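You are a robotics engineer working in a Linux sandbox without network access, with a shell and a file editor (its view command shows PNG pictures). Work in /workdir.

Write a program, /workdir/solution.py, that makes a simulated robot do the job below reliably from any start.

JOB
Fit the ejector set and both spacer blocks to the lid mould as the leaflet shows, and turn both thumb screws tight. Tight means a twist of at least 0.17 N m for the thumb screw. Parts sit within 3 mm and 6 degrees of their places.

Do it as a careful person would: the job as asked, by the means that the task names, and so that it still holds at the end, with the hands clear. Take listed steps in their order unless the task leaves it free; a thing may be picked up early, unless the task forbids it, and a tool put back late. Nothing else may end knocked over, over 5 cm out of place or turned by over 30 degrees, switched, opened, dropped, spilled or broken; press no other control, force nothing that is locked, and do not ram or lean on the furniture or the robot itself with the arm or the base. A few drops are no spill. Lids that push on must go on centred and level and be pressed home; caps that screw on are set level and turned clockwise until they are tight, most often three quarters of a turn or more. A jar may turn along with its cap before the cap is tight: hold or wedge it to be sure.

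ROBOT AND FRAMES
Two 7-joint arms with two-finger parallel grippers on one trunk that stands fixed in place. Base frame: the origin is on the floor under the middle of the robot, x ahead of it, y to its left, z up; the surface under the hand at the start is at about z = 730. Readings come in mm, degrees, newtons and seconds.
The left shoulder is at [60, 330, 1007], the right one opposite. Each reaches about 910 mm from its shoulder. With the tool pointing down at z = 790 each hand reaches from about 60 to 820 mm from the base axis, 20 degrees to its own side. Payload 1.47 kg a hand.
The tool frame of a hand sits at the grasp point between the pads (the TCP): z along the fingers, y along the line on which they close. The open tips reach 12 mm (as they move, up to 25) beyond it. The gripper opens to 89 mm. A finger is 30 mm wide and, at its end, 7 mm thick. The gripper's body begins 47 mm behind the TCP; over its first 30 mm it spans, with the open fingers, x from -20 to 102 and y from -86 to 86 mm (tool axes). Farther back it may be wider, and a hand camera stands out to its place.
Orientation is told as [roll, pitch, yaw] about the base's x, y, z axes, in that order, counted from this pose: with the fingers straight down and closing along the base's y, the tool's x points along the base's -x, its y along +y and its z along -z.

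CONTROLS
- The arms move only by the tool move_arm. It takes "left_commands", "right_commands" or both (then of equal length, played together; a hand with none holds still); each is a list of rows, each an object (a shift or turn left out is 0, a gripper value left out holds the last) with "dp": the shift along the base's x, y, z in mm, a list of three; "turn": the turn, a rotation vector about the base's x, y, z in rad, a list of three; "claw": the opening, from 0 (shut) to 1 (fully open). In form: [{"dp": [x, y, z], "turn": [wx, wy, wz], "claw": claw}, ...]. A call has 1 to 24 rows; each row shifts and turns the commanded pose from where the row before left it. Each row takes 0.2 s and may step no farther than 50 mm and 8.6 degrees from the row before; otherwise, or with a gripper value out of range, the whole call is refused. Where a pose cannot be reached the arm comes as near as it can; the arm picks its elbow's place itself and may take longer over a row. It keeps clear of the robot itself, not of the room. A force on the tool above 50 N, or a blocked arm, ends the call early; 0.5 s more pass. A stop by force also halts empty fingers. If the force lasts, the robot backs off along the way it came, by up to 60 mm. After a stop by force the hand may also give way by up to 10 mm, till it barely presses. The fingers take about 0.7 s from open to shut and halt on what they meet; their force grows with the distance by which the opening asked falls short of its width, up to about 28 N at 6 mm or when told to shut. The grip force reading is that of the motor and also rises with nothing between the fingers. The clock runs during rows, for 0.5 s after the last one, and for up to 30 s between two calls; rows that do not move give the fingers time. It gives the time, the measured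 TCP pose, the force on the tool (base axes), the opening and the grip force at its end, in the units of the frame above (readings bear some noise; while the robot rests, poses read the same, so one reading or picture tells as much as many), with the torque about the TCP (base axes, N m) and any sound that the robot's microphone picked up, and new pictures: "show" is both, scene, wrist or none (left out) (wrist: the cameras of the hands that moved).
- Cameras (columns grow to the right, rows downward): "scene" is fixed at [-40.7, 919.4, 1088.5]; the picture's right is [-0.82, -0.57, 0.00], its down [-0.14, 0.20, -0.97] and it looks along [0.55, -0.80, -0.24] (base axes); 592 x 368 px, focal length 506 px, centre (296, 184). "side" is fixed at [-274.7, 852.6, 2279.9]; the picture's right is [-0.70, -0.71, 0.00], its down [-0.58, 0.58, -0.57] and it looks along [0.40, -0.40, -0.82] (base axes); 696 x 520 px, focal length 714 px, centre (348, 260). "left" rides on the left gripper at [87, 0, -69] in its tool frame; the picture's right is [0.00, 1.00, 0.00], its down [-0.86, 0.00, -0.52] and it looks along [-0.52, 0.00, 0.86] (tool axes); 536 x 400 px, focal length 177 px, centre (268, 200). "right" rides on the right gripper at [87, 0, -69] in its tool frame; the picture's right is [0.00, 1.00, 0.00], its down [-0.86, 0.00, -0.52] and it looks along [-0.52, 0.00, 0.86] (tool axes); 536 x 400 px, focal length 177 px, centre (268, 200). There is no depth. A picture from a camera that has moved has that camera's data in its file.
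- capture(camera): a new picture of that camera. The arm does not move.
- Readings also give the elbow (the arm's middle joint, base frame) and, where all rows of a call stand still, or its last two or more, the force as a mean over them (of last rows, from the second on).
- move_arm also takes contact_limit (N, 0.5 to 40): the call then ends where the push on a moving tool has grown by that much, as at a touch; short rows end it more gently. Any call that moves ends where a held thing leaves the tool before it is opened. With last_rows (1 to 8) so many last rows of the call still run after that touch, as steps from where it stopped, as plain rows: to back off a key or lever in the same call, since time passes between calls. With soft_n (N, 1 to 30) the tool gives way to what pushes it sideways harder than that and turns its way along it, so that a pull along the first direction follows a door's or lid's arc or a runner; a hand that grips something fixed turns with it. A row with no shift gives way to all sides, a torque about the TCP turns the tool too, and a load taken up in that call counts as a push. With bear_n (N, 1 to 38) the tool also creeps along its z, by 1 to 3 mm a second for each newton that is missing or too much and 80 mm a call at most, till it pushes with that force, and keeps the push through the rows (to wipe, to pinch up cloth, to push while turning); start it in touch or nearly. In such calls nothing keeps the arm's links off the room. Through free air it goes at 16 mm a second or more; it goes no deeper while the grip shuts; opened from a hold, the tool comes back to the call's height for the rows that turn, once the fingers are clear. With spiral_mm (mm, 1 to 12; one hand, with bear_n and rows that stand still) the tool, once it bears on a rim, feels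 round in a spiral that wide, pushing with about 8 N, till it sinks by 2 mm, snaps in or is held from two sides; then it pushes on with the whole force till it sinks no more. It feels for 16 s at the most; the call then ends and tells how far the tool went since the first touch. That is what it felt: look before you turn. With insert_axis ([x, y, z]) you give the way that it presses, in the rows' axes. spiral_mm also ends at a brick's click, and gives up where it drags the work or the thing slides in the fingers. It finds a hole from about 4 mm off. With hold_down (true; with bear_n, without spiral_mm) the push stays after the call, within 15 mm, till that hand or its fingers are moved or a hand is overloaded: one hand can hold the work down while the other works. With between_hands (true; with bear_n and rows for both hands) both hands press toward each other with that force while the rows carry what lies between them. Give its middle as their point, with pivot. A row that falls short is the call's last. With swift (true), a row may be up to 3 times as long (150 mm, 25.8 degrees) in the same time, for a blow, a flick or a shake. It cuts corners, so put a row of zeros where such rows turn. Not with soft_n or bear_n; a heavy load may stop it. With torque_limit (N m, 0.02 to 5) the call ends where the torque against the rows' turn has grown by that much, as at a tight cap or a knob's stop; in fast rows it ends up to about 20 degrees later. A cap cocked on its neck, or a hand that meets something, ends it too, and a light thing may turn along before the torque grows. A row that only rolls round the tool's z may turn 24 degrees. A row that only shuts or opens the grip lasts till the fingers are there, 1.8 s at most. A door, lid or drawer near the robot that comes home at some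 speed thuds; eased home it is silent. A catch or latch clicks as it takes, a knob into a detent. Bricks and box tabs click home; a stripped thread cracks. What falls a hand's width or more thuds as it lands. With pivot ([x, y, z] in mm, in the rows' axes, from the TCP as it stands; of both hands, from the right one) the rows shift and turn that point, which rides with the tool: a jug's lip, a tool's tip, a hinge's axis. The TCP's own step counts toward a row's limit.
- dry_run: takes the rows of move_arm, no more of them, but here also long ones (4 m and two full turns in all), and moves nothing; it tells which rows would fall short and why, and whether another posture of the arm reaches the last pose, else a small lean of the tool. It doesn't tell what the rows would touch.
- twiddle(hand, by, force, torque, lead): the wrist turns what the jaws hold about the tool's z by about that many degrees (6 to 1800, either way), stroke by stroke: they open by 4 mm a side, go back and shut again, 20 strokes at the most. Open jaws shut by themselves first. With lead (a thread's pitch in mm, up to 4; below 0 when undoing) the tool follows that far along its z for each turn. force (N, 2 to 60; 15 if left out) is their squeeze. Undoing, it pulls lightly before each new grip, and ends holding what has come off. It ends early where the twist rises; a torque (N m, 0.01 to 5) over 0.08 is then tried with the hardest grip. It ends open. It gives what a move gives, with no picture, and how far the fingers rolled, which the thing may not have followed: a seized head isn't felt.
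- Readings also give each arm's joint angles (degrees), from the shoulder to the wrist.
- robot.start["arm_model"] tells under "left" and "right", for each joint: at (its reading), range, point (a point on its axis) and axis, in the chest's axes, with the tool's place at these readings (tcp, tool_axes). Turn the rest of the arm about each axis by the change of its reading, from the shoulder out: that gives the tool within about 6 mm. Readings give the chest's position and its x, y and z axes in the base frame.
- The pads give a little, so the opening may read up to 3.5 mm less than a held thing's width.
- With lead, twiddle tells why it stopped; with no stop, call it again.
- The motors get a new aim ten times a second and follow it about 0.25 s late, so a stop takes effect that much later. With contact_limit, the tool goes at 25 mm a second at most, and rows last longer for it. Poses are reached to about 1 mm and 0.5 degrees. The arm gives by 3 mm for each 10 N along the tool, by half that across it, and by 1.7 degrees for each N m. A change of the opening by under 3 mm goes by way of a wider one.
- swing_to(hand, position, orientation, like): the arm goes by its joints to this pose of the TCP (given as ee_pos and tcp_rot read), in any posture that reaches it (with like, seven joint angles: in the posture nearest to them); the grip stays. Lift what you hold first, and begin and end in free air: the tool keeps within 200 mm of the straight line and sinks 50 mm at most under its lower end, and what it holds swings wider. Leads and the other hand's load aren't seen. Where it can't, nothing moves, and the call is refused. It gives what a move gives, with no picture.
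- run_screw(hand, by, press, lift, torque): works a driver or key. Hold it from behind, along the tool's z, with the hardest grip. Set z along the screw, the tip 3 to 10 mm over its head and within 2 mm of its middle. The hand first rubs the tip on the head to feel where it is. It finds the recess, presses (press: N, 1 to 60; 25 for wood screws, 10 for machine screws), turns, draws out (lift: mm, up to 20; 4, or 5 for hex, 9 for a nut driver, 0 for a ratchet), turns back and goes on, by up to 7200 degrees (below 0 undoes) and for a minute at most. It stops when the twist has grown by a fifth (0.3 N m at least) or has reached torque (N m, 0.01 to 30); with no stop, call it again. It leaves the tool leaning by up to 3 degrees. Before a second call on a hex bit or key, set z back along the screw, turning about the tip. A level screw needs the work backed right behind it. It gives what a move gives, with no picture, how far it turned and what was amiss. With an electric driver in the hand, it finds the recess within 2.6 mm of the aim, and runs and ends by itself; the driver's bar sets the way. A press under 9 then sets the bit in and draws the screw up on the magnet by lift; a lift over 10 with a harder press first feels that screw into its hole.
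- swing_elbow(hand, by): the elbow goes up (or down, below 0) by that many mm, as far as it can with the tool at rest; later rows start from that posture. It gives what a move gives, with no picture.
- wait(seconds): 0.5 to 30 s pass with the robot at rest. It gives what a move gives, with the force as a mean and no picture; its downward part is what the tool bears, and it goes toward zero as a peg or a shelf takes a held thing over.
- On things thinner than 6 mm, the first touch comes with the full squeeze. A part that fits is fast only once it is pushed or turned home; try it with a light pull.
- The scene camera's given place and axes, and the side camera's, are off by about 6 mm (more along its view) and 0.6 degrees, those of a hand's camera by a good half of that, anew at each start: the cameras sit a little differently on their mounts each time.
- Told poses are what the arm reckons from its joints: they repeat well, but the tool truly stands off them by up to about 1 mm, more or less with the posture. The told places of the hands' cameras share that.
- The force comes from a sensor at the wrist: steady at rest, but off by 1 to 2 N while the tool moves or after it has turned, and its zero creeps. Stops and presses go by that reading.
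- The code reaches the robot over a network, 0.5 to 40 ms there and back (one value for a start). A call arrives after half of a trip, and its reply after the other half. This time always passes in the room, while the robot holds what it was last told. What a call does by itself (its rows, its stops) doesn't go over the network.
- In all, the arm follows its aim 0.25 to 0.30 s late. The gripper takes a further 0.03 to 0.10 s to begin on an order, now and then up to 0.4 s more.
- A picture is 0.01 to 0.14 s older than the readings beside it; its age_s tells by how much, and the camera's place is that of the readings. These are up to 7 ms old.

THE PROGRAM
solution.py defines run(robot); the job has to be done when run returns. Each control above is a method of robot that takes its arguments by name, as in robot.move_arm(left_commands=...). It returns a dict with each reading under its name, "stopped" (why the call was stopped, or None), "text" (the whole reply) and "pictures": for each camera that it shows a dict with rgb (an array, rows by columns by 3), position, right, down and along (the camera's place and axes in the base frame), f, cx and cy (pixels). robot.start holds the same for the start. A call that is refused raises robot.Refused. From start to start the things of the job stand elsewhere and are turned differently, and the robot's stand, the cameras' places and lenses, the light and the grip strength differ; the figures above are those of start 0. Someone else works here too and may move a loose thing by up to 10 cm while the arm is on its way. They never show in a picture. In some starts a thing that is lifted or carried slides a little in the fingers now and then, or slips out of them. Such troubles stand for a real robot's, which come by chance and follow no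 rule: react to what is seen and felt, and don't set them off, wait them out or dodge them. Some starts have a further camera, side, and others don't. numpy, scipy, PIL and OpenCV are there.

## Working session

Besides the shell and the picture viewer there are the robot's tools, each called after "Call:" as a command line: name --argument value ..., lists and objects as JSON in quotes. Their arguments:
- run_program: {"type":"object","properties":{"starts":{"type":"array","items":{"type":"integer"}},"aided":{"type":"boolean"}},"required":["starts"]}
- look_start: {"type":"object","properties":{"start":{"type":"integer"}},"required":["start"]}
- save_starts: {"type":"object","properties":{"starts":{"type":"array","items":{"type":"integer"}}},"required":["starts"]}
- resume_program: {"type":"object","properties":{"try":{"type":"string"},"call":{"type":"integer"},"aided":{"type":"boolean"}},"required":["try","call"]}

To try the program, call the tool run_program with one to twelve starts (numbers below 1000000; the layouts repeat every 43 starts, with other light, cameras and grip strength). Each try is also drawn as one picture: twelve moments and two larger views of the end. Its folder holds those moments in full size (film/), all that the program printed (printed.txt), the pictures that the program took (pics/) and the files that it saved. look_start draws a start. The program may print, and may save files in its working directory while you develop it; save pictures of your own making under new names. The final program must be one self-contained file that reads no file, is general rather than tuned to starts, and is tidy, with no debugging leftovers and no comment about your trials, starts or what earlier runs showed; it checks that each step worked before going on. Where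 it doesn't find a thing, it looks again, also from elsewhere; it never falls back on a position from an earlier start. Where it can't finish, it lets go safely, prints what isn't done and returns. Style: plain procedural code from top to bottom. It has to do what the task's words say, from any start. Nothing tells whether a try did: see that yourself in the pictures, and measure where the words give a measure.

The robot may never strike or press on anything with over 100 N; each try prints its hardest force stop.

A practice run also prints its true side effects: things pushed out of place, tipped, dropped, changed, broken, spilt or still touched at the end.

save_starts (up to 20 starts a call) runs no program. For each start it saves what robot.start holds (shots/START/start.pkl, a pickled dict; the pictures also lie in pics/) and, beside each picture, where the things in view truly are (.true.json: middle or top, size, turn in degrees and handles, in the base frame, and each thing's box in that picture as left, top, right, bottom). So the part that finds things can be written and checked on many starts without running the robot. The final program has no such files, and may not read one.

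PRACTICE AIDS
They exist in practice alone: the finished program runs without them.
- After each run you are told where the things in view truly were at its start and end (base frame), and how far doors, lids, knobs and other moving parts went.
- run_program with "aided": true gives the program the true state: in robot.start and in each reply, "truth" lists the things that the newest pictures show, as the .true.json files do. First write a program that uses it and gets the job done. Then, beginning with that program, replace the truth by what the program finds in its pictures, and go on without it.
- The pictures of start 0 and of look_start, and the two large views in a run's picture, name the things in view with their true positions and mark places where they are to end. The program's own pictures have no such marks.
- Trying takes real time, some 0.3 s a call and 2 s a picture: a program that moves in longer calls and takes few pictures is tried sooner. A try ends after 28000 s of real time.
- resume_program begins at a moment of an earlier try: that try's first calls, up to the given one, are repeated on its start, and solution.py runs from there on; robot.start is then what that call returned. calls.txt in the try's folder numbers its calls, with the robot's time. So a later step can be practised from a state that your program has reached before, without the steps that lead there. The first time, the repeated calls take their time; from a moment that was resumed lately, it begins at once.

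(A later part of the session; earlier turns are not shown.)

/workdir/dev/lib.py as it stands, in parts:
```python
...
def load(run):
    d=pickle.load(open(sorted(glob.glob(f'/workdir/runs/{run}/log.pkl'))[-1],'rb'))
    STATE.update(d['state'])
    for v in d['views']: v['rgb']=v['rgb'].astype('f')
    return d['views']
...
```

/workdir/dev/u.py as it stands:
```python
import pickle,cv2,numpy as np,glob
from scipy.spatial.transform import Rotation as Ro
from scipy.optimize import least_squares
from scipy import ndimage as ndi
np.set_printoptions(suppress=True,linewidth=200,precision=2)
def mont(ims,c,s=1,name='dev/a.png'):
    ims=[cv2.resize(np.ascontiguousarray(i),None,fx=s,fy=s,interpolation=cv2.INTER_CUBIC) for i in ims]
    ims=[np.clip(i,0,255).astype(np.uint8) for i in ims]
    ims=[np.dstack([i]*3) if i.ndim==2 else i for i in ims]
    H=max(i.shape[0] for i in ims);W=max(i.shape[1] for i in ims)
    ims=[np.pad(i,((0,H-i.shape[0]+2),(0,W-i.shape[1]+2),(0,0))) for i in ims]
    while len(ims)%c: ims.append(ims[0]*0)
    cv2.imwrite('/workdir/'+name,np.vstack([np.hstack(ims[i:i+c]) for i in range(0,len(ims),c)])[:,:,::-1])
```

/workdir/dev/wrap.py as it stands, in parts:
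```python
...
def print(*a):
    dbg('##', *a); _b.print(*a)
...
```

```bash
cd /workdir && cat src/10_geometry.py src/15_shapes.py src/30_pictures.py src/35_fitting.py
```

```text
# ---------------------------------------------------------------- geometry

def unit(vector):
    vector = np.asarray(vector, float)
    return vector / np.maximum(np.linalg.norm(vector, axis=-1, keepdims=True), 1e-9)


def turn_about(axis, degrees):
    return Rotation.from_rotvec(unit(axis) * np.radians(degrees)).as_matrix()


def turn_between(a, b):
    """The shortest turn from one direction to another, as a rotation vector."""
    normal = np.cross(a, b)
    return unit(normal) * np.arctan2(np.linalg.norm(normal), np.dot(a, b))


def frame(place=(0, 0, 0), axes=np.eye(3)):
    pose = np.eye(4)
    pose[:3, :3], pose[:3, 3] = axes, place
    return pose


def inverse(pose):
    return frame(-pose[:3, 3] @ pose[:3, :3], pose[:3, :3].T)


def apply(pose, points):
    return np.asarray(points, float) @ pose[:3, :3].T + pose[:3, 3]


def moved(pose, way):
    return frame(pose[:3, 3] + way, pose[:3, :3])


def at_height(pose, z):
    return moved(pose, UP * (z - pose[2, 3]))


def nudged(pose, change):
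    """The pose after a shift (mm) and a turn (degrees), both in its own axes."""
    return pose @ frame(change[:3], Rotation.from_rotvec(change[3:6], degrees=True).as_matrix())


def pose_gap(a, b):
    turn = Rotation.from_matrix(a[:3, :3].T @ b[:3, :3]).magnitude()
    return np.linalg.norm(a[:3, 3] - b[:3, 3]), np.degrees(turn)


def heading_of(vector):
    return np.degrees(np.arctan2(vector[1], vector[0]))


# ---------------------------------------------------------------- shapes

def solid_distance(solid, points):
    """Distance from points to a solid, below 0 inside it."""
    round_solid, x, y, half_x, half_y, low, high = solid
    offset = points - [x, y, (low + high) / 2]
    beyond = np.abs(offset) - [half_x, half_y, (high - low) / 2]
    if round_solid:
        beyond = np.stack([np.hypot(offset[..., 0], offset[..., 1]) - half_x, beyond[..., 2]], -1)
    return np.linalg.norm(np.maximum(beyond, 0), axis=-1) + np.minimum(beyond.max(-1), 0)


def distance_to(bodies, points, limit=25.0):
    """Distance, up to a limit, from points to the nearest of some (pose, solids)."""
    distance, columns = np.full(len(points), limit), points.T.copy()
    corners = np.array(list(itertools.product(*zip(columns.min(1), columns.max(1)))))
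    for pose, solids in bodies:
        back, sizes = inverse(pose), np.array(solids)
        low = np.column_stack([sizes[:, 1:3] - sizes[:, 3:5], sizes[:, 5]]) - limit
        high = np.column_stack([sizes[:, 1:3] + sizes[:, 3:5], sizes[:, 6]]) + limit
        bounds = apply(back, corners)
        close = np.flatnonzero(((bounds.max(0) > low) & (bounds.min(0) < high)).all(1))
        local = back[:3, :3] @ columns + back[:3, 3:] if len(close) else None
        for i in close:
            near = np.flatnonzero(((local > low[i, :, None]) & (local < high[i, :, None])).all(0))
            distance[near] = np.minimum(distance[near], solid_distance(solids[i], local[:, near].T))
    return distance


def surroundings(without=None):
    """The fixtures and all parts whose place is known, but for one, as (pose, solids)."""
    return [(STATE["mould"], FIXTURES)] + [(part["pose"], PARTS[part["kind"]]["solids"]) for part in STATE["parts"]
                                           if part is not without and part["pose"] is not None]


def skin(solids, spacing):
    """Points all over the surfaces of some solids."""
    clouds = []
    for round_solid, x, y, half_x, half_y, low, high in solids:
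        half = np.array([half_x, half_y, (high - low) / 2])
        cube = np.stack(np.meshgrid(*[np.linspace(-1, 1, int(2 * h / spacing) + 2) for h in half]), -1).reshape(-1, 3)
        cube = cube[np.abs(cube).max(1) == 1]
        if round_solid:
            cube[:, :2] = unit(cube[:, :2]) * np.abs(cube[:, :2]).max(1, keepdims=True)
        clouds.append(cube * half + [x, y, (low + high) / 2])
    return np.concatenate(clouds)


def cells_of(places):
    """Row and column in a height map for some x and y."""
    return (places - np.float32(STATE["mould"][:2, 3] - [400, 700])) / 2


def height_map(bodies, drop=5.0):
    """The height of the highest of some bodies round the mould, in cells of 2 mm; beside the table it drops."""
    points = grid(frame(STATE["mould"][:3, 3]), 400, 700, 2.0)
    heights = np.full(points.shape[:2], STATE["mould"][2, 3] - BOARD_THICKNESS - drop, np.float32)
    for pose, solids in bodies:
        for solid in solids:
            cloud = apply(pose, skin([(False, *solid[1:])], 5000.0) if pose[2, 2] > 0.999 else skin([solid], 1.4))
            cells = np.clip(np.round(cells_of(cloud[:, :2])).astype(int), 0, np.array(heights.shape) - 1)
            if pose[2, 2] > 0.999:
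                window = tuple(map(slice, cells.min(0), cells.max(0) + 1))
                inside = solid_distance(solid, apply(inverse(pose), points[window]) * [1, 1, 0] + UP * (solid[6] - 1.5)) < -1
                np.maximum(heights[window], pose[2, 3] + solid[6], out=heights[window], where=inside)
            else:
                np.maximum.at(heights, tuple(cells.T), cloud[:, 2])
    return heights


def height_under(heights, places):
    return sample(heights, cells_of(places)[..., ::-1], float(heights.min()), cv2.INTER_NEAREST)


def finger_reach(opening):
    """How far the finger tips stand out beyond the TCP; they swing on links of 55 mm."""
    return np.sqrt(55.0 ** 2 - (opening / 2 - 8.9) ** 2) - 30.0


def gripper_solids(opening):
    tip = finger_reach(opening)
    solids = [(False, 0, 0, 20, 50, -77, -47), (False, 84, 0, 18, 24, -95, -47),
              (False, 55, 0, 25, 12, -130, -80), (False, 0, 0, 40, 62, -130, -77), (True, 0, 0, 48, 48, -230, -130)]
    for side in (1, -1):
        for thickness, half_width, start, end in ((7.5, HALF_FINGER, 0, 20), (15, HALF_FINGER, 20, 44), (38, 18, 44, 100)):
            solids.append((False, 0, side * (opening + thickness) / 2, half_width, thickness / 2, tip - end, tip - start))
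    return solids


@functools.cache
def gripper_skin(opening):
    return skin(gripper_solids(opening), 6.0)


@functools.cache
def wrist_skin():
    """Points round the room that the wrist and the end of the forearm take in any posture, in the tool's frame."""
    return WRIST + WRIST_BULK * unit(skin([(False, 0, 0, 100, 100, -100, 100)], 16.0))


@functools.cache
def wrist_underside():
    """Points under the wrist and the end of the forearm while the elbow is up, from the wrist in the base's axes."""
    return grid(frame([-50, 0, -55]), 120, 150, 15.0).reshape(-1, 3)


@functools.cache
def part_skin(kind):
    return skin(PARTS[kind]["solids"], 6.0)


def is_steep(tool):
    """Whether a tool leans so far that the wrist comes down toward the things on the board."""
    return tool[2, 2] > -0.8


def clearance(tool, opening, bodies):
    """The least distance, up to 12 mm, between a hand and the leaflet or some bodies."""
    points = apply(tool, gripper_skin(opening))
    if is_steep(tool):
        points = np.concatenate([points, apply(tool, WRIST) + wrist_underside()])
    for every in (17, 1):
        gap = distance_to(bodies + [(STATE["mould"], LEAFLET)], points[::every], 12.0).min()
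        if gap < 0:
            break
    return gap


def is_round(kind):
    return "rim" not in PARTS[kind]


def middle_of(kind, pose):
    return apply(pose, UP * PARTS[kind]["height"] / 2)


def first_hit(bodies, eye, points, margin=0.0):
    """At which share of the way from an eye to each point some bodies, grown by a margin, begin."""
    share = np.full(len(points), 1e3)
    for pose, solids in bodies:
        start = apply(inverse(pose), eye)
        way = (apply(inverse(pose), points) - start + 1e-7).T.copy()
        for round_solid, x, y, half_x, half_y, low, high in solids:
            offset = (start - [x, y, (low + high) / 2])[:, None]
            half = np.array([[half_x], [half_y], [(high - low) / 2]]) + margin
            middle, span = -offset / way, half / np.abs(way)
            enter, leave = (middle - span).max(0), (middle + span).min(0)
            if round_solid:
                scale = (way[:2] ** 2).sum(0)
                nearest = -(offset[:2] * way[:2]).sum(0) / scale
                chord = np.sqrt(np.maximum(nearest ** 2 - ((offset[:2] ** 2).sum() - half[0] ** 2) / scale, 0))
                enter, leave = np.maximum(enter, nearest - chord), np.minimum(leave, nearest + chord)
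            share = np.where(np.maximum(enter, 0) < leave, np.minimum(share, enter), share)
    return share


def straight_edge(start, end, faces, spacing, most=500):
    """Short pieces of an edge: rows of middle, course and the normals of the two faces that meet there."""
    start, end = np.array(start, float), np.array(end, float)
    count = min(int(np.linalg.norm(end - start) / spacing) + 1, most)
    shares = (np.arange(count)[:, None] + 0.5) / count
    return np.stack(np.broadcast_arrays(start + shares * (end - start), (end - start) / count, *faces), 1)


def round_edge(x, y, z, radius, faces_up, is_hole=False, spacing=1.3):
    angles = np.linspace(0, 2 * np.pi, int(2 * np.pi * radius / spacing), endpoint=False)
    spokes = np.stack([np.cos(angles), np.sin(angles), 0 * angles], 1)
    face = UP if faces_up else -UP
    return np.stack(np.broadcast_arrays([x, y, z] + radius * spokes, spacing * np.cross(UP, spokes),
                                        face, face if is_hole else spokes), 1)


def prism_edges(rim, low, high, spacing, most=500):
    corners = np.array([[x, y, 0.0] for x, y in rim])
    outward = unit(np.cross(corners - np.roll(corners, 1, 0), UP))
    edges = []
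    for i, corner in enumerate(corners):
        for z, face in ((low, -UP), (high, UP)):
            edges.append(straight_edge(corners[i - 1] + z * UP, corner + z * UP, (face, outward[i]), spacing, most))
        if high - low > 20:
            edges.append(straight_edge(corners[i - 1] + low * UP, corners[i - 1] + high * UP, outward[[i - 1, i]], 4.0))
    return edges


@functools.cache
def edges_of(kind):
    """All edges of a part; the flanks of a round one are those seen from its x side."""
    shape = PARTS[kind]
    edges = [round_edge(x, y, z, radius, z > 0, True) for x, y, radius in shape["holes"] for z in (0, shape["height"])]
    if not is_round(kind):
        return np.concatenate(edges + prism_edges(shape["rim"], 0, shape["height"], 2.5, 24))
    edges += [round_edge(0, 0, z, radius, z == shape["height"]) for radius, z in shape["rings"]]
    for _, _, _, radius, _, low, high in shape["solids"]:
        edges += [straight_edge((0, y, low), (0, y, high), [(1, 0, 0)] * 2, 2.0) for y in (radius, -radius)]
    return np.concatenate(edges)


@functools.cache
def fixture_edges():
    edges = [round_edge(x, y, MOULD_TOP, radius, True) for x, y, radius in MOULD_HOLES]
    for round_solid, x, y, a, b, low, high in FIXTURES[1:]:
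        if not round_solid:
            edges += prism_edges([(x + a, y + b), (x - a, y + b), (x - a, y - b), (x + a, y - b)], low, high, 4.0)
    return np.concatenate(edges)


def facing(kind, poses, eye):
    """Turns about a part's own z that bring its edges into the form in which an eye sees them."""
    turns = np.tile(np.eye(3), (len(poses), 1, 1))
    if is_round(kind):
        x, y = unit(np.einsum("nji,nj->ni", poses[:, :3, :2], eye - poses[:, :3, 3]) + 1e-6).T
        turns[:, :2, :2] = np.moveaxis([[x, -y], [y, x]], 2, 0)
    return turns


def outline(kind, pose, eye, others=()):
    """The middles and the courses of the pieces of a part's edges that an eye can see."""
    edges = edges_of(kind) @ facing(kind, pose[None], eye)[0].T
    edges = edges[first_hit([(pose, PARTS[kind]["solids"])], eye, apply(pose, edges[:, 0]), -0.25) > 1]
    edges = edges[first_hit(others, eye, apply(pose, edges[:, 0]), -1.5) > 1]
    return edges[:, 0], edges[:, 1]


# ---------------------------------------------------------------- pictures

def look(hand):
    """A picture from a hand's camera, with the tool's pose and opening at that moment."""
    reply = order("move_arm", **{f"{hand}_commands": still(2)}, show="wrist")
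    return as_view(hand, reply["pictures"][hand])


def as_view(hand, picture):
    return {"hand": hand, "tool": tool_pose(hand), "opening": float(reading(hand, "width")),
            "rgb": np.asarray(picture["rgb"], np.float32), "f": picture["f"],
            "centre": np.array([picture["cx"], picture["cy"]]) - 0.5}


def camera_pose(view):
    return view["tool"] @ STATE["mount"][view["hand"]]


def project(view, points, camera=None):
    local = apply(inverse(camera_pose(view) if camera is None else camera), points)
    return view["centre"] + view["f"] * local[..., :2] / np.maximum(local[..., 2:], 1.0)


def sample(image, pixels, outside=0.0, how=cv2.INTER_LINEAR):
    """The image's values at a table of pixel positions."""
    pixels = np.clip(pixels, -1e4, 1e4).astype(np.float32)
    return cv2.remap(image, pixels, None, how, borderValue=(outside,) * 3)


def grid(pose, half_x, half_y, cell):
    """A table of points in a pose's x-y plane."""
    x, y = np.meshgrid(np.arange(-half_x, half_x + 1e-6, cell),
                       np.arange(-half_y, half_y + 1e-6, cell), indexing="ij")
    return apply(pose, np.dstack([x, y, 0 * x]))


def find_hole(view, pose, radius, reach=0.0):
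    """The middle of a dark round hole near a pose and in its x-y plane, or None."""
    grey = view["rgb"].mean(2)
    if reach:
        cell, border = 0.5, np.ceil(radius + 3)
        points = grid(pose, reach + border, reach + border, cell)
        disc = np.linalg.norm(grid(frame(), border, border, cell), axis=2) > radius
        match = cv2.matchTemplate(np.log(sample(grey, project(view, points)) + 10),
                                  disc.astype(np.float32), cv2.TM_CCOEFF_NORMED)
        if match.max() < 0.7:
            return None
        row, column = np.array(np.unravel_index(match.argmax(), match.shape)) + len(disc) // 2
        pose = frame(points[row, column], pose[:3, :3])
    angles = np.linspace(0, 2 * np.pi, 48, endpoint=False)
    spokes = np.stack([np.cos(angles), np.sin(angles), 0 * angles], 1)
    steps = np.arange(-2.2, 2.21, 0.1)
    for _ in range(3):
        pixels = project(view, apply(pose, spokes[:, None] * (radius + steps)[:, None]))
        if pixels.min() < 2 or (pixels > np.array(grey.shape[::-1]) - 3).any():
            return None
        slope = np.gradient(sample(grey, pixels, how=cv2.INTER_CUBIC), axis=1)
        slope = ndimage.gaussian_filter1d(slope, 2.0, axis=1)
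        weight = np.clip(slope - 0.4 * slope.max(1, keepdims=True), 0, None) + 1e-9
        rim = weight @ steps / weight.sum(1)
        circle = least_squares(lambda x: spokes[:, :2] @ x[:2] + x[2] - rim, np.zeros(3),
                            loss="cauchy", f_scale=0.15)
        pose, radius = pose @ frame([circle.x[0], circle.x[1], 0]), radius + circle.x[2]
    return pose[:3, 3] if np.percentile(np.abs(circle.fun), 80) < 0.3 else None


# ---------------------------------------------------------------- matching parts to pictures

def free_mask(view):
    """1 where a picture is not covered by the hand that took it."""
    if "free" not in view:
        free = np.zeros(view["rgb"].shape[:2], np.uint8)
        free[2:-2, 2:-2] = 1
        mount = STATE["mount"][view["hand"]]
        for solid in gripper_solids(view["opening"]):
            if solid[1] == 0 and solid[6] > -100:
                corners = project(view, skin([solid], 500.0), mount)
                cv2.fillConvexPoly(free, cv2.convexHull(np.round(corners).astype(np.int32)), 0)
        view["free"] = cv2.erode(free, np.ones((3, 3), np.uint8)).astype(np.float32)
    return view["free"]


def slopes(view):
    """The structure tensor of a picture."""
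    if "slopes" not in view:
        shade = np.log(view["rgb"] + 25)
        du, dv = (ndimage.gaussian_filter(shade, (1, 1, 0), along) for along in ((0, 1, 0), (1, 0, 0)))
        view["slopes"] = np.dstack([(du * du).mean(2), (du * dv).mean(2), (dv * dv).mean(2)])
    return view["slopes"]


def in_picture(view, poses, points, directions):
    """Pixels of pieces of edge, their unit normals, and how well they are in sight, for many poses."""
    world = points @ poses[:, :3, :3].transpose(0, 2, 1) + poses[:, None, :3, 3]
    pixels = project(view, world)
    along = project(view, world + directions @ poses[:, :3, :3].transpose(0, 2, 1)) - pixels
    seen = (sample(free_mask(view), pixels) > 0.99) * np.minimum(np.linalg.norm(along, axis=2) / 1.5, 1)
    return pixels, unit(along)[..., ::-1] * [1, -1], seen


def edge_match(views, kind, poses, others=(), not_along=(0, 0, 0)):
    """How well, from 0 to 1, the pictures show a part's edges at each of some poses close to the first.

    Edges that run along the direction `not_along` are left out.
    """
    poses = np.array(poses)
    total, count = np.zeros(len(poses)), np.zeros(len(poses))
    for view in views:
        points, directions = outline(kind, poses[0], camera_pose(view)[:3, 3], others)
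        keep = np.abs(unit(directions) @ poses[0, :3, :3].T @ not_along) < 0.9
        if not keep.any():
            continue
        pixels, normals, seen = in_picture(view, poses, points[keep], directions[keep])
        uu, uv, vv = np.moveaxis(sample(slopes(view), pixels), 2, 0)
        across = uu * normals[..., 0] ** 2 + 2 * uv * normals[..., 0] * normals[..., 1] + vv * normals[..., 1] ** 2
        strength = np.maximum(np.sqrt(np.abs(across)) - 1.5 * np.sqrt(np.abs(uu + vv - across)), 0)
        total += (strength / (strength + 0.025) * seen).sum(1)
        count += seen.sum(1)
    return total / np.maximum(count, max(0.8 * count.max(), 10))


def nearest_edges(view, pixels, normals, reach):
    """How far along each normal the picture's edge lies, and how clear it is, from 0 to 1."""
    steps = np.arange(-reach - 1.5, reach + 1.6, 0.25)
    lines = pixels[:, None] + normals[:, None] * steps[:, None]
    sideways = normals[:, None, ::-1] * [1, -1]
    colours = np.mean([sample(view["rgb"], lines + side * sideways, how=cv2.INTER_CUBIC) for side in (-0.8, 0, 0.8)], 0)
    slope = np.linalg.norm(ndimage.gaussian_filter1d(colours, 2.0, axis=1, order=1), axis=2) * 4 / np.sqrt(3)
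    peaks = (slope >= np.roll(slope, 1, 1)) & (slope > np.roll(slope, -1, 1)) & (np.abs(steps) <= reach)
    contrast = slope / (np.abs(colours.mean(2)) + 25)
    clear = peaks * contrast ** 2 / (contrast ** 2 + 0.05 ** 2)
    best = np.clip((clear * contrast ** 0.25 * np.exp(-(steps / reach) ** 2)).argmax(1), 1, len(steps) - 2)
    rows = np.arange(len(best))
    before, at, after = (slope[rows, best + step] for step in (-1, 0, 1))
    return steps[best] + 0.125 * (after - before) / np.maximum(2 * at - before - after, 1e-3), clear[rows, best]


def refine(views, kind, start, freedom, others=(), reaches=(3.0, 2.0, 1.5, 1.5), about=None):
    """Draws a part's pose onto the edges in some pictures.

    freedom tells how far it may be off along and about the axes of the pose `about`.
    """
    about = frame(middle_of(kind, start)) if about is None else about
    relative = inverse(about) @ start

    def pose_for(x):
        return nudged(about, x * freedom) @ relative

    def misfit(x, matches):
        pose = pose_for(x)
        gaps = [(((project(view, apply(pose, points)) - pixels) * normals).sum(1), clear)
                for view, points, pixels, normals, clear in matches]
        return np.concatenate([x] + [0.6 * clear * np.sign(gap) * np.sqrt(np.log1p((gap / 0.6) ** 2)) for gap, clear in gaps])

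    x = np.zeros(6)
    for reach in reaches:
        matches, pose = [], pose_for(x)
        for view in views:
            points, directions = outline(kind, pose, camera_pose(view)[:3, 3], others)
            if len(points):
                pixels, normals, seen = (a[0] for a in in_picture(view, pose[None], points, directions))
                gap, clear = nearest_edges(view, pixels, normals, reach)
                matches.append((view, points, pixels + gap[:, None] * normals, normals, clear * seen))
        x = least_squares(misfit, x, args=(matches,), max_nfev=12).x
    return pose_for(x)


def spread(pose, first, second, reach, step):
    """The pose, then copies of it shifted over a disc spanned by two directions."""
    steps = np.arange(-round(reach / step), round(reach / step) + 1) * step
    offsets = sorted(((a, b) for a in steps for b in steps if np.hypot(a, b) <= reach + 1e-6), key=lambda o: np.hypot(*o))
    poses = np.tile(pose, (len(offsets), 1, 1))
    poses[:, :3, 3] += np.array(offsets) @ np.array([first, second], float)
    return poses


def best_shift(views, kind, guesses, reach, step, others=(), plane=((1, 0, 0), (0, 1, 0))):
    """For each guess the shifted copy that matches best, as (match, pose), best first."""
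    results = []
    for guess in guesses:
        poses = spread(guess, *plane, reach, step)
        match = edge_match(views, kind, poses, others)
        results.append((match.max(), poses[match.argmax()]))
    return sorted(results, key=lambda result: -result[0])
```

```bash
cd /workdir && head -60 runs/017_start36/log.txt | cut -c1-230; cat dev/sum.py dev/odd.py dev/x_drop.py dev/lint.py
```

```text
1 4s get_ready/find_mould/swing l [510.1, 170.3, 1010.0] [-0.1, 0.1, -180.0] F [0.8, -0.4, -1.4] M [0.04, 0.14, -0.01] w 88.8 0.1
2 5s get_ready/find_mould/look l [509.9, 170.2, 1010.3] [-0.1, 0.2, 179.9] F [0.7, -0.4, -1.2] M [0.03, 0.13, -0.01] w 88.8 0.0
   view 0 
3 9s get_ready/find_mould/swing r [510.6, -170.2, 1009.8] [0.0, -0.2, -180.0] F [-2.0, -0.1, 1.0] M [0.0, -0.3, -0.01] w 88.8 0.1
4 10s get_ready/find_mould/look r [510.5, -170.0, 1009.8] [0.0, -0.2, -179.9] F [-2.1, 0.2, 0.7] M [-0.04, -0.33, -0.01] w 88.8 0.1
   view 1 
5 12s get_ready/park/go r [339.0, -438.6, 1000.3] [-0.1, 0.0, -179.9] F [-1.8, 0.6, 0.6] M [-0.11, -0.28, -0.01] w 88.8 0.0
6 15s get_ready/calibrate/go l [589.7, -38.9, 899.7] [0.1, 0.0, 179.9] F [0.3, -0.3, -1.1] M [0.03, 0.07, -0.01] w 88.8 0.0
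7 17s get_ready/calibrate/look l [589.0, -39.2, 898.2] [0.1, -0.1, 179.9] F [0.3, -0.3, -1.1] M [0.08, 0.06, 0.0] w 88.8 0.1
   view 2 
8 18s get_ready/calibrate/go l [587.0, -38.3, 884.5] [-0.1, -18.4, -179.8] F [0.1, -0.6, -1.6] M [0.07, 0.12, -0.03] w 88.8 0.1
9 19s get_ready/calibrate/look l [586.6, -38.5, 885.5] [-0.1, -18.4, -179.8] F [0.1, -0.8, -1.2] M [0.09, 0.11, -0.04] w 88.8 0.2
   view 3 
10 21s get_ready/calibrate/go l [624.1, -39.0, 869.5] [-0.1, 22.1, -179.9] F [0.9, 0.5, -1.0] M [-0.07, 0.09, -0.03] w 88.8 0.0
11 22s get_ready/calibrate/look l [623.8, -39.5, 869.2] [-0.1, 22.1, -179.9] F [0.6, 0.4, -1.2] M [-0.06, 0.05, -0.03] w 88.8 0.0
   view 4 
12 25s get_ready/calibrate/go l [649.3, -8.9, 864.2] [0.2, -0.1, 89.9] F [0.2, -0.4, -0.8] M [0.04, 0.05, 0.0] w 88.8 0.0
13 26s get_ready/calibrate/look l [649.1, -9.2, 864.5] [0.2, -0.1, 90.0] F [0.1, -0.2, -0.6] M [0.01, 0.0, 0.0] w 88.8 0.0
   view 5 
14 28s get_ready/calibrate/go l [617.4, -7.0, 868.9] [0.2, 0.0, 134.8] F [0.4, -0.1, -1.1] M [0.01, 0.08, 0.0] w 88.8 0.0
15 29s get_ready/calibrate/look l [617.6, -7.3, 868.9] [0.2, 0.0, 134.8] F [0.4, -0.3, -1.0] M [0.04, 0.08, -0.01] w 88.8 0.1
   view 6 
16 31s get_ready/calibrate/go l [583.4, -38.8, 843.3] [0.0, 0.1, -179.8] F [0.6, -0.2, -1.4] M [0.02, 0.12, 0.0] w 88.8 0.0
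17 32s get_ready/calibrate/look l [583.4, -38.9, 843.5] [0.0, 0.1, -179.9] F [0.3, -0.3, -1.3] M [0.04, 0.1, 0.0] w 88.8 0.1
   view 7 
18 34s get_ready/calibrate/go l [617.3, -71.1, 868.6] [-0.2, -0.1, -135.0] F [0.4, 0.3, -0.9] M [-0.05, 0.09, 0.0] w 88.8 0.1
19 35s get_ready/calibrate/look l [617.3, -71.1, 868.6] [-0.3, -0.2, -135.0] F [0.2, -0.3, -1.1] M [0.03, 0.07, -0.01] w 88.8 0.1
   view 8 
20 37s get_ready/calibrate/go l [648.7, -68.4, 863.5] [0.0, 0.2, -89.8] F [0.3, 0.1, -0.9] M [-0.03, 0.06, 0.0] w 88.8 0.0
21 38s get_ready/calibrate/look l [648.5, -68.5, 863.5] [0.0, 0.1, -90.0] F [0.3, -0.1, -0.9] M [0.0, 0.04, 0.0] w 88.8 0.0
   view 9 
calib left 44 [-3.5, -0.87, 1.72, 0.12, 0.19, -0.2, -0.96, -5.54, 0.57, 0.06] 0.1 [648.04, -44.54, 742.57] 0.06
22 40s park/rise/shift l [648.2, -66.2, 905.5] [0.3, -0.1, -89.7] F [1.1, -0.5, -1.2] M [0.04, 0.13, -0.01] w 88.8 0.0
23 42s get_ready/park/go l [636.2, -47.6, 910.7] [0.1, 0.0, -93.9] F [0.6, 0.1, -1.0] M [-0.02, 0.12, -0.01] w 88.8 0.0 left hand out of reach, approached as far as the arm can: row 1 (row 1
24 44s get_ready/calibrate/go r [551.3, -104.4, 912.7] [-1.1, 0.7, 179.8] F [-11.4, -9.3, 2.6] M [0.74, -0.85, -0.03] w 88.8 0.1 right hand out of reach, approached as far as the arm can: row 11 (row
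25 45s get_ready/calibrate/look r [551.1, -104.5, 912.6] [-1.2, 0.8, 179.7] F [-11.3, -9.1, 2.6] M [0.69, -0.87, -0.02] w 88.8 0.0
   view 10 
26 46s get_ready/calibrate/go r [551.1, -104.5, 912.6] [-1.2, 0.8, 179.7] F [-11.1, -9.1, 2.7] M [0.7, -0.83, -0.04] w 88.8 0.1 right hand out of reach, approached as far as the arm can: row 1 (row 
27 47s get_ready/calibrate/look r [551.1, -104.5, 912.6] [-1.2, 0.8, 179.7] F [-11.2, -9.0, 2.6] M [0.71, -0.87, -0.04] w 88.8 0.0
   view 11 
28 48s get_ready/calibrate/go r [551.1, -104.5, 912.6] [-1.2, 0.8, 179.7] F [-11.2, -9.2, 2.3] M [0.72, -0.85, -0.04] w 88.8 0.0 right hand out of reach, approached as far as the arm can: row 1 (row 
29 49s get_ready/calibrate/look r [551.1, -104.5, 912.6] [-1.2, 0.8, 179.7] F [-11.1, -9.1, 2.5] M [0.69, -0.83, -0.05] w 88.8 0.0
   view 12 
30 50s get_ready/calibrate/go r [551.1, -104.5, 912.6] [-1.2, 0.8, 179.7] F [-11.1, -8.9, 2.6] M [0.67, -0.83, -0.05] w 88.8 0.2 right hand out of reach, approached as far as the arm can: row 1 (row 
31 50s get_ready/calibrate/look r [551.1, -104.5, 912.6] [-1.2, 0.8, 179.7] F [-11.1, -9.1, 2.5] M [0.7, -0.83, -0.05] w 88.8 0.0
   view 13 
32 51s get_ready/calibrate/go r [551.1, -104.5, 912.7] [-1.2, 0.8, 179.7] F [-11.0, -9.1, 2.6] M [0.7, -0.82, -0.04] w 88.8 0.1 right hand out of reach, approached as far as the arm can: row 1 (row 
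33 52s get_ready/calibrate/look r [551.1, -104.5, 912.6] [-1.2, 0.8, 179.7] F [-11.1, -9.1, 2.5] M [0.69, -0.81, -0.04] w 88.8 0.1
   view 14 
34 53s get_ready/calibrate/go r [551.1, -104.5, 912.6] [-1.2, 0.8, 179.7] F [-11.2, -8.9, 2.5] M [0.68, -0.83, -0.04] w 88.8 0.1 right hand out of reach, approached as far as the arm can: row 1 (row 
35 54s get_ready/calibrate/look r [551.1, -104.5, 912.6] [-1.2, 0.8, 179.7] F [-11.2, -9.1, 2.6] M [0.69, -0.8, -0.04] w 88.8 0.1
   view 15 
36 55s get_ready/calibrate/go r [551.1, -104.5, 912.7] [-1.2, 0.8, 179.7] F [-11.5, -9.1, 2.5] M [0.71, -0.89, -0.04] w 88.8 0.1 right hand out of reach, approached as far as the arm can: row 1 (row 
37 56s get_ready/calibrate/look r [551.1, -104.5, 912.7] [-1.2, 0.8, 179.7] F [-11.2, -9.1, 2.4] M [0.74, -0.82, -0.04] w 88.8 0.1
   view 16 
38 56s get_ready/calibrate/go r [551.1, -104.5, 912.7] [-1.2, 0.8, 179.7] F [-11.1, -9.3, 2.1] M [0.74, -0.83, -0.03] w 88.8 0.2 right hand out of reach, approached as far as the arm can: row 1 (row 
39 57s get_ready/calibrate/look r [551.1, -104.5, 912.7] [-1.2, 0.8, 179.7] F [-11.2, -9.1, 2.5] M [0.71, -0.85, -0.04] w 88.8 0.1
   view 17 
calib right 48 [-2.11, -17.79, -10.46, -0.59, 18.68, -31.89, -19.26, -0.2, 3.22, 37.02] 0.03 [628.78, -44.77, 745.8] 37.08
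40 62s take_turn/park/go l [640.6, -39.5, 909.6] [-1.0, -0.6, -93.7] F [8.2, 8.4, -1.2] M [-0.75, 0.65, 0.28] w 87.2 0.1 left hand out of reach, approached as far as the arm can: row 1 (row 1
#!/usr/bin/env python3
"""compact summary of runs: dev/sum.py RUNPREFIX [start...]"""
import sys, glob, re
pre=sys.argv[1]
dirs=sorted(glob.glob(f'runs/{pre}_start*')) if len(sys.argv)==2 else [f'runs/{pre}_start{s}' for s in sys.argv[2:]]
for d in dirs:
    print('---',d)
    try: L=open(d+'/log.txt').read().split('\n')
    except Exception as e: print(e); continue
    line=''; n='0'
    def flush():
        global line
        if line: print(line)
        line=''
    eng=0
    for l in L:
        w=l.split()
        if not w: continue
        if w[0].isdigit():
            n=w[0]
            if 'twiddle' in l or 'tighten' in l: line+=' TW'
            continue
        if w[0]=='engage': eng+=1; continue
        if eng: line+=f' e{eng}'; eng=0
        if w[0]=='=====': flush(); line=f'{n} {w[1][:3]}{w[2][:3]}:'
        elif w[0]=='search': line+=f' [{"S" if int(w[4])>50000 else "s"}{w[1]} {w[5]} {w[6]}]'
        elif w[0]=='plan': line+=f' P{w[3]}'+(w[4][2] if len(w)>5 else '-')
        elif w[0]=='confirm': line+=f' c{w[3]}'
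        elif w[0]=='hold': line+=f' h{w[4]}'+(f'/slide{w[3]}' if w[3]!='0.0' else '')
        elif w[0]=='push': line+=f' pu{w[1]}'
        elif w[0]=='press': line+=f' pr{w[3]}'
        elif w[0]=='##': line+=f'\n   {n} '+l+'\n     '
        elif w[0] in('view','entry','carry'): pass
        elif w[0]=='calib': line+=' cal '+re.search(r'\] ([\d.]+) \[',l).group(1)
        else: line+='\n   '+l[:200]
    flush()
import pickle,glob,sys,re,collections
for f in sorted(sum([glob.glob(f'runs/{p}*/log.pkl') for p in sys.argv[1:]],[])):
    C=pickle.load(open(f,'rb'))['calls'];seen=collections.defaultdict(list)
    for i,(n,kw,r) in enumerate(C,1):
        if n=='dry_run': continue
        for l in r['text'].split('\n'):
            if l.startswith(('left_','right_','chest','time_s','left joints','right joints','fingers rolled','strokes','stops so far','hardest press')) or 'rose to the torque' in l or 'changed by as much' in l or 'left the tool' in l or not l.strip(): continue
            seen[re.sub(r'[-\d.]+','#',l)[:60]].append(i)
    for k,v in seen.items(): print(f[5:-8],k,v[:12])
# practice only: lets go of parts in mid carry, to exercise the recovery
import random as _rnd, traceback as _tb0
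_DROP_P = {"guide pillar": .5, "spring sleeve": .5, "pin plate": .7, "ejector pin": .4, "back plate": .7, "thumb screw": .5, "spacer block": .6}
_play = play
def play(hand, rows, **options):
    part = STATE["held"][hand]
    names = [f.name for f in _tb0.extract_stack()]
    if part is not None and "carry" in names and len(rows) > 6 and not part.get("_diced"):
        part["_diced"] = True
        if _rnd.SystemRandom().random() < _DROP_P[part["kind"]]:
            k = _rnd.SystemRandom().randrange(len(rows))
            head, rows = rows[:max(k - 15, 0)], (rows + still(5))[max(k - 15, 0):k + 5]
            rows[-5]["claw"] = (part["width"] + 6) / 89
            rows[-3]["claw"] = 0.0
            dbg("## INJECT", part["kind"], k)
            if head: _play(hand, head, **options)
            return _play(hand, rows + still(3), **options) or "injected"
    return _play(hand, rows, **options)
import ast,sys,builtins,inspect,symtable
src=open(sys.argv[1]).read();tree=ast.parse(src);G={};exec(compile(src,'s','exec'),G)
bad=0
defs={n.name:n for n in reversed(tree.body) if isinstance(n,ast.FunctionDef)}
for n in ast.walk(tree):
    if isinstance(n,ast.Call) and isinstance(n.func,ast.Name) and n.func.id in defs:
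        if any(isinstance(a,ast.Starred) for a in n.args) or any(k.arg is None for k in n.keywords): continue
        try: inspect.signature(G[n.func.id]).bind(*n.args,**{k.arg:0 for k in n.keywords})
        except TypeError as e: print('line',n.lineno,n.func.id,e);bad=1
def walk(t):
    global bad
    for s in t.get_symbols():
        if t.get_name()!='top' and s.is_global() and s.is_referenced() and s.get_name() not in G and not hasattr(builtins,s.get_name()): print('undefined',s.get_name(),'in',t.get_name());bad=1
        if t.get_type()=='function' and s.is_local() and s.get_name() in defs and not s.is_namespace(): print('shadows',s.get_name(),'in',t.get_name())
    for c in t.get_children(): walk(c)
walk(symtable.symtable(src,'s','exec'))
used={n.id for n in ast.walk(tree) if isinstance(n,ast.Name) and isinstance(n.ctx,ast.Load)}
un=[k for k in G if k not in used and not k.startswith('_') and k!='run']
if un: print('unused',un)
sys.exit(bad)
```

```bash
cd /workdir && cat dev/tclose.py dev/collect.py dev/lib.py dev/tsearch.py; ls /tmp/close_*; ls runs | tr '\n' ' '; df -h . | tail -1
```

```text
exec(open('/workdir/dev/lib.py').read())
cm0=colour_map
def cm1(view,kind):
    g=view["rgb"][...,1];around=cv2.medianBlur(g.astype(np.uint8),41).astype(np.float32)
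    e=ndimage.maximum_filter(np.abs(np.log(around+12)-np.log(g+12)),5)-0.15
    return cv2.blur(np.clip(e/.25,0,1),(3,3))
for k in sys.argv[1:]:
  rows=[]
  for S in pickle.load(open(f'/tmp/close_{k}.pkl','rb')):
    STATE.update(S['state']);kind=S['kind'];views=[dict(v,rgb=v['rgb'].astype('f')) for v in S['views']]
    part={'kind':kind,'pose':None,'spot':None};STATE['parts']=S['parts']+[part];m,P=S['results'][0];oth=surroundings(part)
    d=min([np.linalg.norm(middle_of(kind,P)-t['centre']) for t in S['truth']],default=99)
    if m<.25 and d>6: continue
    r=[]
    for colour_map in (cm0,cm1):
        maps=[clues(v,part)[1.0] for v in views];H=PARTS[kind]['height']
        PP=np.array([P,P@frame(H*UP),P@frame(-H*UP)])
        ro=rough_match(views,maps,kind,PP);r+=[np.sqrt(max(a,0)*edge_match(views,kind,[p],oth)[0]) for a,p in zip(ro,PP)]
    rows.append((d<6,m,S['name'],round(d),np.round(r,2),(middle_of(kind,P)-STATE['mould'][:3,3]).round(),round(P[2,2],1)))
  for r in sorted(rows,key=lambda r:r[:2]): print(k[:5],int(r[0]),'%.2f'%r[1],*r[2:])
import pickle,glob,numpy as np
out=[]
for f in sorted(glob.glob('/workdir/runs/01[3-9]*/log.pkl')):
    D=pickle.load(open(f,'rb'));cnt={}
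    for n,S in enumerate(D['searches']):
        if S['args'][2]>50000 or (n<8 and S['results'][0][0]>.62): continue
        key=(S['kind'],tuple(np.round(S['results'][0][1][:2,3]/40)));cnt[key]=cnt.get(key,0)+1
        if cnt[key]>2: continue
        out.append(dict(S,name=f[14:-8]+':%d'%n,state=D['state'],views=[{k:v for k,v in D['views'][i].items() if k in('hand','tool','opening','rgb','f','centre')} for i in S['views']]))
    del D
for k in {S['kind'] for S in out}:
    L=[S for S in out if S['kind']==k];print(k,len(L));pickle.dump(L,open(f'/tmp/close_{k.replace(" ","_")}.pkl','wb'))
import sys,glob
sys.path.insert(0,'/workdir/dev')
from u import *
for f in sorted(glob.glob('/workdir/src/*.py')): exec(compile(open(f).read(),f,'exec'))
STATE['blocked']=[]
def dbg(*a): print(*a)
def load(run):
    d=pickle.load(open(sorted(glob.glob(f'/workdir/runs/{run}/log.pkl'))[-1],'rb'))
    STATE.update(d['state'])
    for v in d['views']: v['rgb']=v['rgb'].astype('f')
    return d['views']
def start_views(s):
    d=pickle.load(open(f'/workdir/shots/{s}/start.pkl','rb'));STATE['reading']=d;STATE['mount']={}
    for h in HANDS:
        p=d['pictures'][h];STATE['mount'][h]=inverse(tool_pose(h))@frame(p['position'],np.array([p['right'],p['down'],p['along']]).T)
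    return [as_view(h,d['pictures'][h]) for h in HANDS]
def truth(s):
    import json
    th={}
    for f in glob.glob(f'/workdir/shots/{s%43}/pics/*.true.json'):
        for t in json.load(open(f))['things']: th[(t['name'],tuple(t['centre']))]=t
    return list(th.values())
def ruled(v,pose,hx,hy,cell,gain=1,tick=10):
    im=np.clip(sample(v['rgb'],project(v,grid(pose,hx,hy,cell)),how=cv2.INTER_CUBIC)*gain,0,255).astype(np.uint8).copy()
    for x in range(-int(hx)//tick*tick,int(hx)+1,tick):
        for y in range(-int(hy)//tick*tick,int(hy)+1,tick):
            cv2.circle(im,(int(round((y+hy)/cell)),int(round((x+hx)/cell))),2 if x%50==0 and y%50==0 else 1,(255,0,0) if x and y else (0,255,0),-1)
    return im
def overlay(v,items,s=3,pad=25,others=(),gain=1,size=None):
    px=[]
    for kind,pose,col in items:
        pts,_=outline(kind,pose,camera_pose(v)[:3,3],others);px.append((project(v,apply(pose,pts)),col))
    a=np.concatenate([p for p,c in px]);lo=np.clip(a.min(0)-pad,0,[500,370]).astype(int);hi=np.clip(a.max(0)+pad,lo+20,[536,400]).astype(int)
    if size: s=size/max(hi-lo)
    im=np.clip(255*(v['rgb'][lo[1]:hi[1],lo[0]:hi[0]]/255)**(1/gain),0,255).astype(np.uint8)
    im=cv2.resize(im,None,fx=s,fy=s,interpolation=cv2.INTER_CUBIC)
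    for p,c in px:
        ok=sample(free_mask(v),p[None])[0]>.99
        for q in p[ok]: cv2.circle(im,tuple(np.round((q-lo+.5)*s-.5).astype(int).tolist()),1,c,-1)
    return im
def label(im,t):
    im=np.ascontiguousarray(np.clip(im,0,255).astype(np.uint8));cv2.putText(im,str(t),(3,14),0,.5,(0,0,0),3);cv2.putText(im,str(t),(3,14),0,.5,(255,255,0),1);return im
G,Rd,Cy=(0,255,0),(255,0,0),(0,255,255)
def full(v,items,g=.7):
    im=np.ascontiguousarray((255*(v['rgb']/255)**g).astype(np.uint8))
    for k,P,c in items:
        pts,_=outline(k,P,camera_pose(v)[:3,3])
        for q in project(v,apply(P,pts)): cv2.circle(im,tuple(np.round(q).astype(int).tolist()),0 if is_round(k) else 1,c,-1)
    return im
def fresh():
    STATE['random']=np.random.default_rng(0)
    STATE['parts']=[{'kind':k,'pose':STATE['mould']@frame(h),'spot':None} for k in PARTS for h in PARTS[k]['stores']]
"""re-run recorded searches: tsearch.py seeds RUN:idx ..."""
exec(open('/workdir/dev/lib.py').read())
import time
ims=[]
for a in sys.argv[2:]:
    r,ns=a.split(':');D=pickle.load(open(f'/workdir/runs/{r}/log.pkl','rb'));STATE.update(D['state']);V=D['views']
    for n in ns.split(','):
        S=D['searches'][int(n)];k=S['kind']
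        views=[dict(V[i],rgb=V[i]['rgb'].astype('f')) for i in S['views']]
        part={'kind':k,'pose':None,'spot':None};STATE['parts']=S['parts']+[part];out=[];t=time.time();res=S['results']
        for seed in range(int(sys.argv[1])):
            STATE['random']=np.random.default_rng(seed)
            lo,hi,n_,ap,se=S['args'];res=search(part,views,lo,np.maximum(lo,np.minimum(hi,STATE['mould'][:2,3]+TABLE_AREA[1])),250000 if n_>50000 else 30000,ap,se)
            out.append(' '.join('%.2f/%d'%(m,min([np.linalg.norm(middle_of(k,P)-t['centre']) for t in S['truth']],default=-1)) for m,P in res[:2]))
        print(r,n,k,' | '.join(out),'%.0fs'%(time.time()-t))
        if S['args'][2]<50000:
            for v in views:
                try: ims.append(label(overlay(v,[(k,res[0][1],G)],others=surroundings(),gain=1.5,size=260,pad=14),f'{r[4:]} {n}'))
                except Exception as e: pass
if ims: mont(ims,6)
/tmp/close_back_plate.pkl
/tmp/close_ejector_pin.pkl
/tmp/close_guide_pillar.pkl
/tmp/close_pin_plate.pkl
/tmp/close_spacer_block.pkl
/tmp/close_spring_sleeve.pkl
/tmp/close_thumb_screw.pkl
009_start3 009_start38 009_start4 009_start5 009_start6 009_start7 010_start10 010_start4 010_start7 010_start9 011_start1 011_start16 011_start2 011_start20 011_start28 011_start29 011_start30 011_start36 011_start37 011_start41 012_start1 012_start2 012_start28 012_start29 012_start36 012_start37 012_start41 013_start11 013_start12 013_start13 013_start14 013_start15 013_start28 014_start16 014_start20 014_start28 014_start30 014_start37 014_start7 015_start17 015_start18 015_start19 015_start22 015_start23 015_start24 015_start25 015_start39 016_start1 016_start20 016_start26 016_start27 016_start29 016_start30 016_start37 016_start9 017_start31 017_start32 017_start33 017_start34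 017_start35 017_start36 017_start40 017_start42 /dev/vda        252G   11G   71G  13% /
```

```bash
cd /workdir && grep -n "=====" runs/017_start40/log.txt | tail -3; awk '/===== spacer/{f=1} f' runs/017_start40/log.txt | cut -c1-260 | head -120 | grep -n "blocked\|left the" 
```

```text
817:===== thumb screw (0, -38)
861:===== spacer block (62, 0)
1265:===== spacer block (-62, 0)
16:615 1360s carry/follow/go r [588.1, -163.2, 816.4] [-1.0, -0.2, -88.9] F [0.1, -0.2, -0.4] M [0.04, 0.03, 0.0] w 0.0 22.5 stopped in row 7 (right hand): the held thing left the tool; the comma
17:## the spacer block left the fingers; trying again
116:690 1498s carry/follow/go l [620.6, 25.0, 901.6] [-1.5, 4.3, 89.7] F [1.3, -1.3, -3.9] M [0.39, 0.14, 0.04] w 22.1 27.5 stops so far: 1 stopped in row 17 (left hand): the arm was blocked; the commanded pose
117:## the left arm did not get there: stopped in row 17 (left hand): the arm was blocked; the commanded pose is now the measured one; trying again
120:693 1503s carry/follow/go l [543.1, 38.0, 931.3] [-1.8, 4.7, 94.0] F [-0.6, 0.3, -0.8] M [-0.07, -0.06, 0.01] w 0.0 22.1 stops so far: 1 stopped in row 7 (left hand): the held thing left the tool; the comman
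```

```bash
cd /workdir && sed -n 955,982p runs/017_start40/log.txt | cut -c1-330; python3 - <<'E'
import pickle,numpy as np
C=pickle.load(open('runs/017_start40/log.pkl','rb'))['calls']
for i in (688,689):
    n,kw,r=C[i]
    print(i+1,n,np.round(np.array(C[i-1][2]['left_ee_pos'] if 'left_ee_pos' in C[i-1][2] else C[i-2][2]['left_ee_pos'])+np.cumsum([x['dp'] for x in kw['left_commands']],0)).tolist()); print(r['text'])
E
```

```text
hold 0.78 0.78 0.0 [0.77] [0.02, 0.3, 0.49] 0.09
673 1466s set_aside/set_down/go r [492.9, -179.2, 797.9] [-0.3, 60.4, -89.8] F [0.2, -0.2, -5.5] M [0.01, 0.01, -0.01] w 22.1 28.1
674 1468s set_down/nudge/shift r [493.2, -179.2, 787.8] [-0.3, 60.2, -89.8] F [-0.1, 0.1, -4.2] M [-0.2, -0.03, -0.02] w 22.1 27.8 stopped in row 8 (right hand): the force on the tool changed by as muc
675 1469s set_down/let_go/set_opening r [492.8, -179.3, 788.3] [0.6, 60.4, -88.5] F [0.0, 0.1, -0.6] M [-0.02, 0.01, -0.01] w 30.7 0.0
676 1471s set_aside/set_down/shift r [492.6, -179.2, 828.8] [0.6, 60.4, -88.6] F [0.2, 0.2, -0.1] M [-0.01, 0.01, 0.01] w 30.7 0.0
plan spacer block 2.02 ('left', 22, 46, 0, [0.0, 0.0, 47.0], [(90, [0.0, -0.0, 0.0]), (90, [0.0, -0.0, 0.0])])
677 1472s park/rise/shift r [492.6, -179.2, 906.7] [0.7, 60.3, -88.5] F [0.0, 0.2, -0.2] M [0.02, 0.01, 0.01] w 30.7 0.1
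678 1477s take_turn/park/go r [341.0, -421.3, 998.8] [-0.2, 0.1, 179.8] F [-0.1, 0.2, 0.2] M [-0.05, 0.01, 0.01] w 30.7 0.0
679 dry_run every row is in reach
680 dry_run every row is in reach
681 1482s travel/follow/go l [462.4, -29.9, 881.2] [0.1, -0.1, 107.8] F [-0.5, 0.1, -0.3] M [-0.03, -0.09, -0.01] w 46.1 0.0
682 1483s travel/follow/go l [491.4, -164.6, 879.6] [0.3, 0.0, 90.2] F [-0.1, -0.2, -0.8] M [0.01, -0.04, 0.0] w 46.1 0.1
683 1485s travel/follow/go l [491.6, -165.9, 828.2] [-0.3, 0.0, 89.8] F [-0.2, -0.5, -0.5] M [0.05, -0.05, 0.01] w 46.1 0.0
684 1487s fit_once/take_hold/look l [491.1, -165.0, 828.2] [-0.3, 0.0, 89.8] F [0.0, -0.3, -0.5] M [0.02, 0.03, 0.0] w 46.1 0.1
   view 119 hover spacer block ([493.0, -166.0, 766.0], 90.0, 0)
confirm spacer block 0.79 [1.61, -1.6, 0.08] turn 0.15
685 1488s fit_once/take_hold/go l [494.2, -166.3, 818.1] [-0.3, 0.0, 90.3] F [-0.4, -0.4, 0.1] M [0.06, -0.06, 0.0] w 46.1 0.1
686 1490s fit_once/take_hold/go l [493.1, -166.0, 789.3] [0.2, 0.2, 90.3] F [-0.1, 0.0, -0.1] M [0.01, 0.0, 0.0] w 46.1 0.1
687 1492s fit_once/take_hold/set_opening l [493.2, -166.0, 789.3] [0.2, 0.2, 90.3] F [0.2, 0.0, 0.1] M [-0.02, 0.01, 0.0] w 22.1 27.9
688 dry_run every row is in reach
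689 1494s carry/follow/go l [493.9, -167.1, 807.4] [0.0, 0.3, 90.4] F [0.5, 0.2, 2.9] M [-0.08, 0.02, -0.02] w 22.1 20.8
690 1498s carry/follow/go l [620.6, 25.0, 901.6] [-1.5, 4.3, 89.7] F [1.3, -1.3, -3.9] M [0.39, 0.14, 0.04] w 22.1 27.5 stops so far: 1 stopped in row 17 (left hand): the arm was blocked; the commanded pose
## the left arm did not get there: stopped in row 17 (left hand): the arm was blocked; the commanded pose is now the measured one; trying again
691 dry_run every row is in reach
692 1501s carry/follow/go l [620.2, 25.3, 905.3] [-1.4, 4.3, 89.6] F [-1.1, 0.1, -4.9] M [0.14, -0.09, 0.0] w 22.1 28.0 stops so far: 1
693 1503s carry/follow/go l [543.1, 38.0, 931.3] [-1.8, 4.7, 94.0] F [-0.6, 0.3, -0.8] M [-0.07, -0.06, 0.01] w 0.0 22.1 stops so far: 1 stopped in row 7 (left hand): the held thing left the tool; the comman
## the spacer block left the fingers
694 1505s travel/follow/go l [547.5, 56.7, 905.9] [-0.1, 0.0, 78.9] F [-0.1, 0.0, 0.2] M [0.0, -0.01, 0.01] w 88.8 0.1 stops so far: 1
689 move_arm [[493.0, -166.0, 797.0], [493.0, -166.0, 804.0]]
time_s: 1494.0
left_ee_pos: [493.9, -167.1, 807.4]
left_tcp_rot: [0.0, 0.3, 90.4]
left_contact_force: [0.5, 0.2, 2.9]
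left_moment: [-0.08, 0.02, -0.02]
left_width: 22.1
left_grasp_force: 20.8
left_joint angles: [34.4, 49.3, 21.7, 74.0, -18.6, 59.8, -31.2]
left_elbow: [259.1, 171.0, 1161.1]
right_ee_pos: [341.4, -420.9, 999.0]
right_tcp_rot: [-0.2, 0.1, 179.9]
right_contact_force: [-0.2, 0.1, 0.6]
right_moment: [-0.03, -0.02, 0.02]
right_width: 30.7
right_grasp_force: 0.0
right_joint angles: [-48.9, -40.2, 24.4, 143.0, 16.2, 75.2, -34.1]
right_elbow: [-24.0, -201.1, 1261.9]
left joints allow a turn about the tool's z of: [160.0, -230.0]
chest position: [-0.0, -0.1, 1006.9]
chest axes: [[1.0, 0.0, 0.0], [0.0, 1.0, 0.0], [0.0, 0.0, 1.0]]
690 move_arm [[507.0, -157.0, 804.0], [521.0, -148.0, 804.0], [535.0, -139.0, 816.0], [549.0, -130.0, 816.0], [556.0, -125.0, 838.0], [563.0, -121.0, 859.0], [577.0, -112.0, 859.0], [590.0, -103.0, 859.0], [604.0, -94.0, 859.0], [618.0, -85.0, 872.0], [617.0, -67.0, 872.0], [617.0, -50.0, 872.0], [616.0, -33.0, 872.0], [615.0, -16.0, 872.0], [614.0, 2.0, 872.0], [614.0, 19.0, 872.0], [613.0, 36.0, 872.0]]
time_s: 1498.5
left_ee_pos: [620.6, 25.0, 901.6]
left_tcp_rot: [-1.5, 4.3, 89.7]
left_contact_force: [1.3, -1.3, -3.9]
left_moment: [0.39, 0.14, 0.04]
left_width: 22.1
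left_grasp_force: 27.5
left_joint angles: [10.4, 35.6, 23.3, 82.0, -11.6, 61.7, -55.7]
left_elbow: [262.9, 272.1, 1217.2]
right_ee_pos: [341.6, -421.3, 998.8]
right_tcp_rot: [-0.2, 0.1, 179.9]
right_contact_force: [0.3, -0.4, 0.1]
right_moment: [0.02, 0.05, 0.03]
right_width: 30.7
right_grasp_force: 0.1
right_joint angles: [-48.9, -40.2, 24.4, 143.0, 16.2, 75.2, -34.1]
right_elbow: [-24.0, -201.1, 1261.9]
left joints allow a turn about the tool's z of: [130.0, -250.0]
chest position: [0.2, -0.4, 1006.9]
chest axes: [[1.0, -0.0001, -0.0001], [0.0001, 1.0, 0.0003], [0.0001, -0.0003, 1.0]]
stops so far: 1
stopped in row 17 (left hand): the arm was blocked; the commanded pose is now the measured one
```

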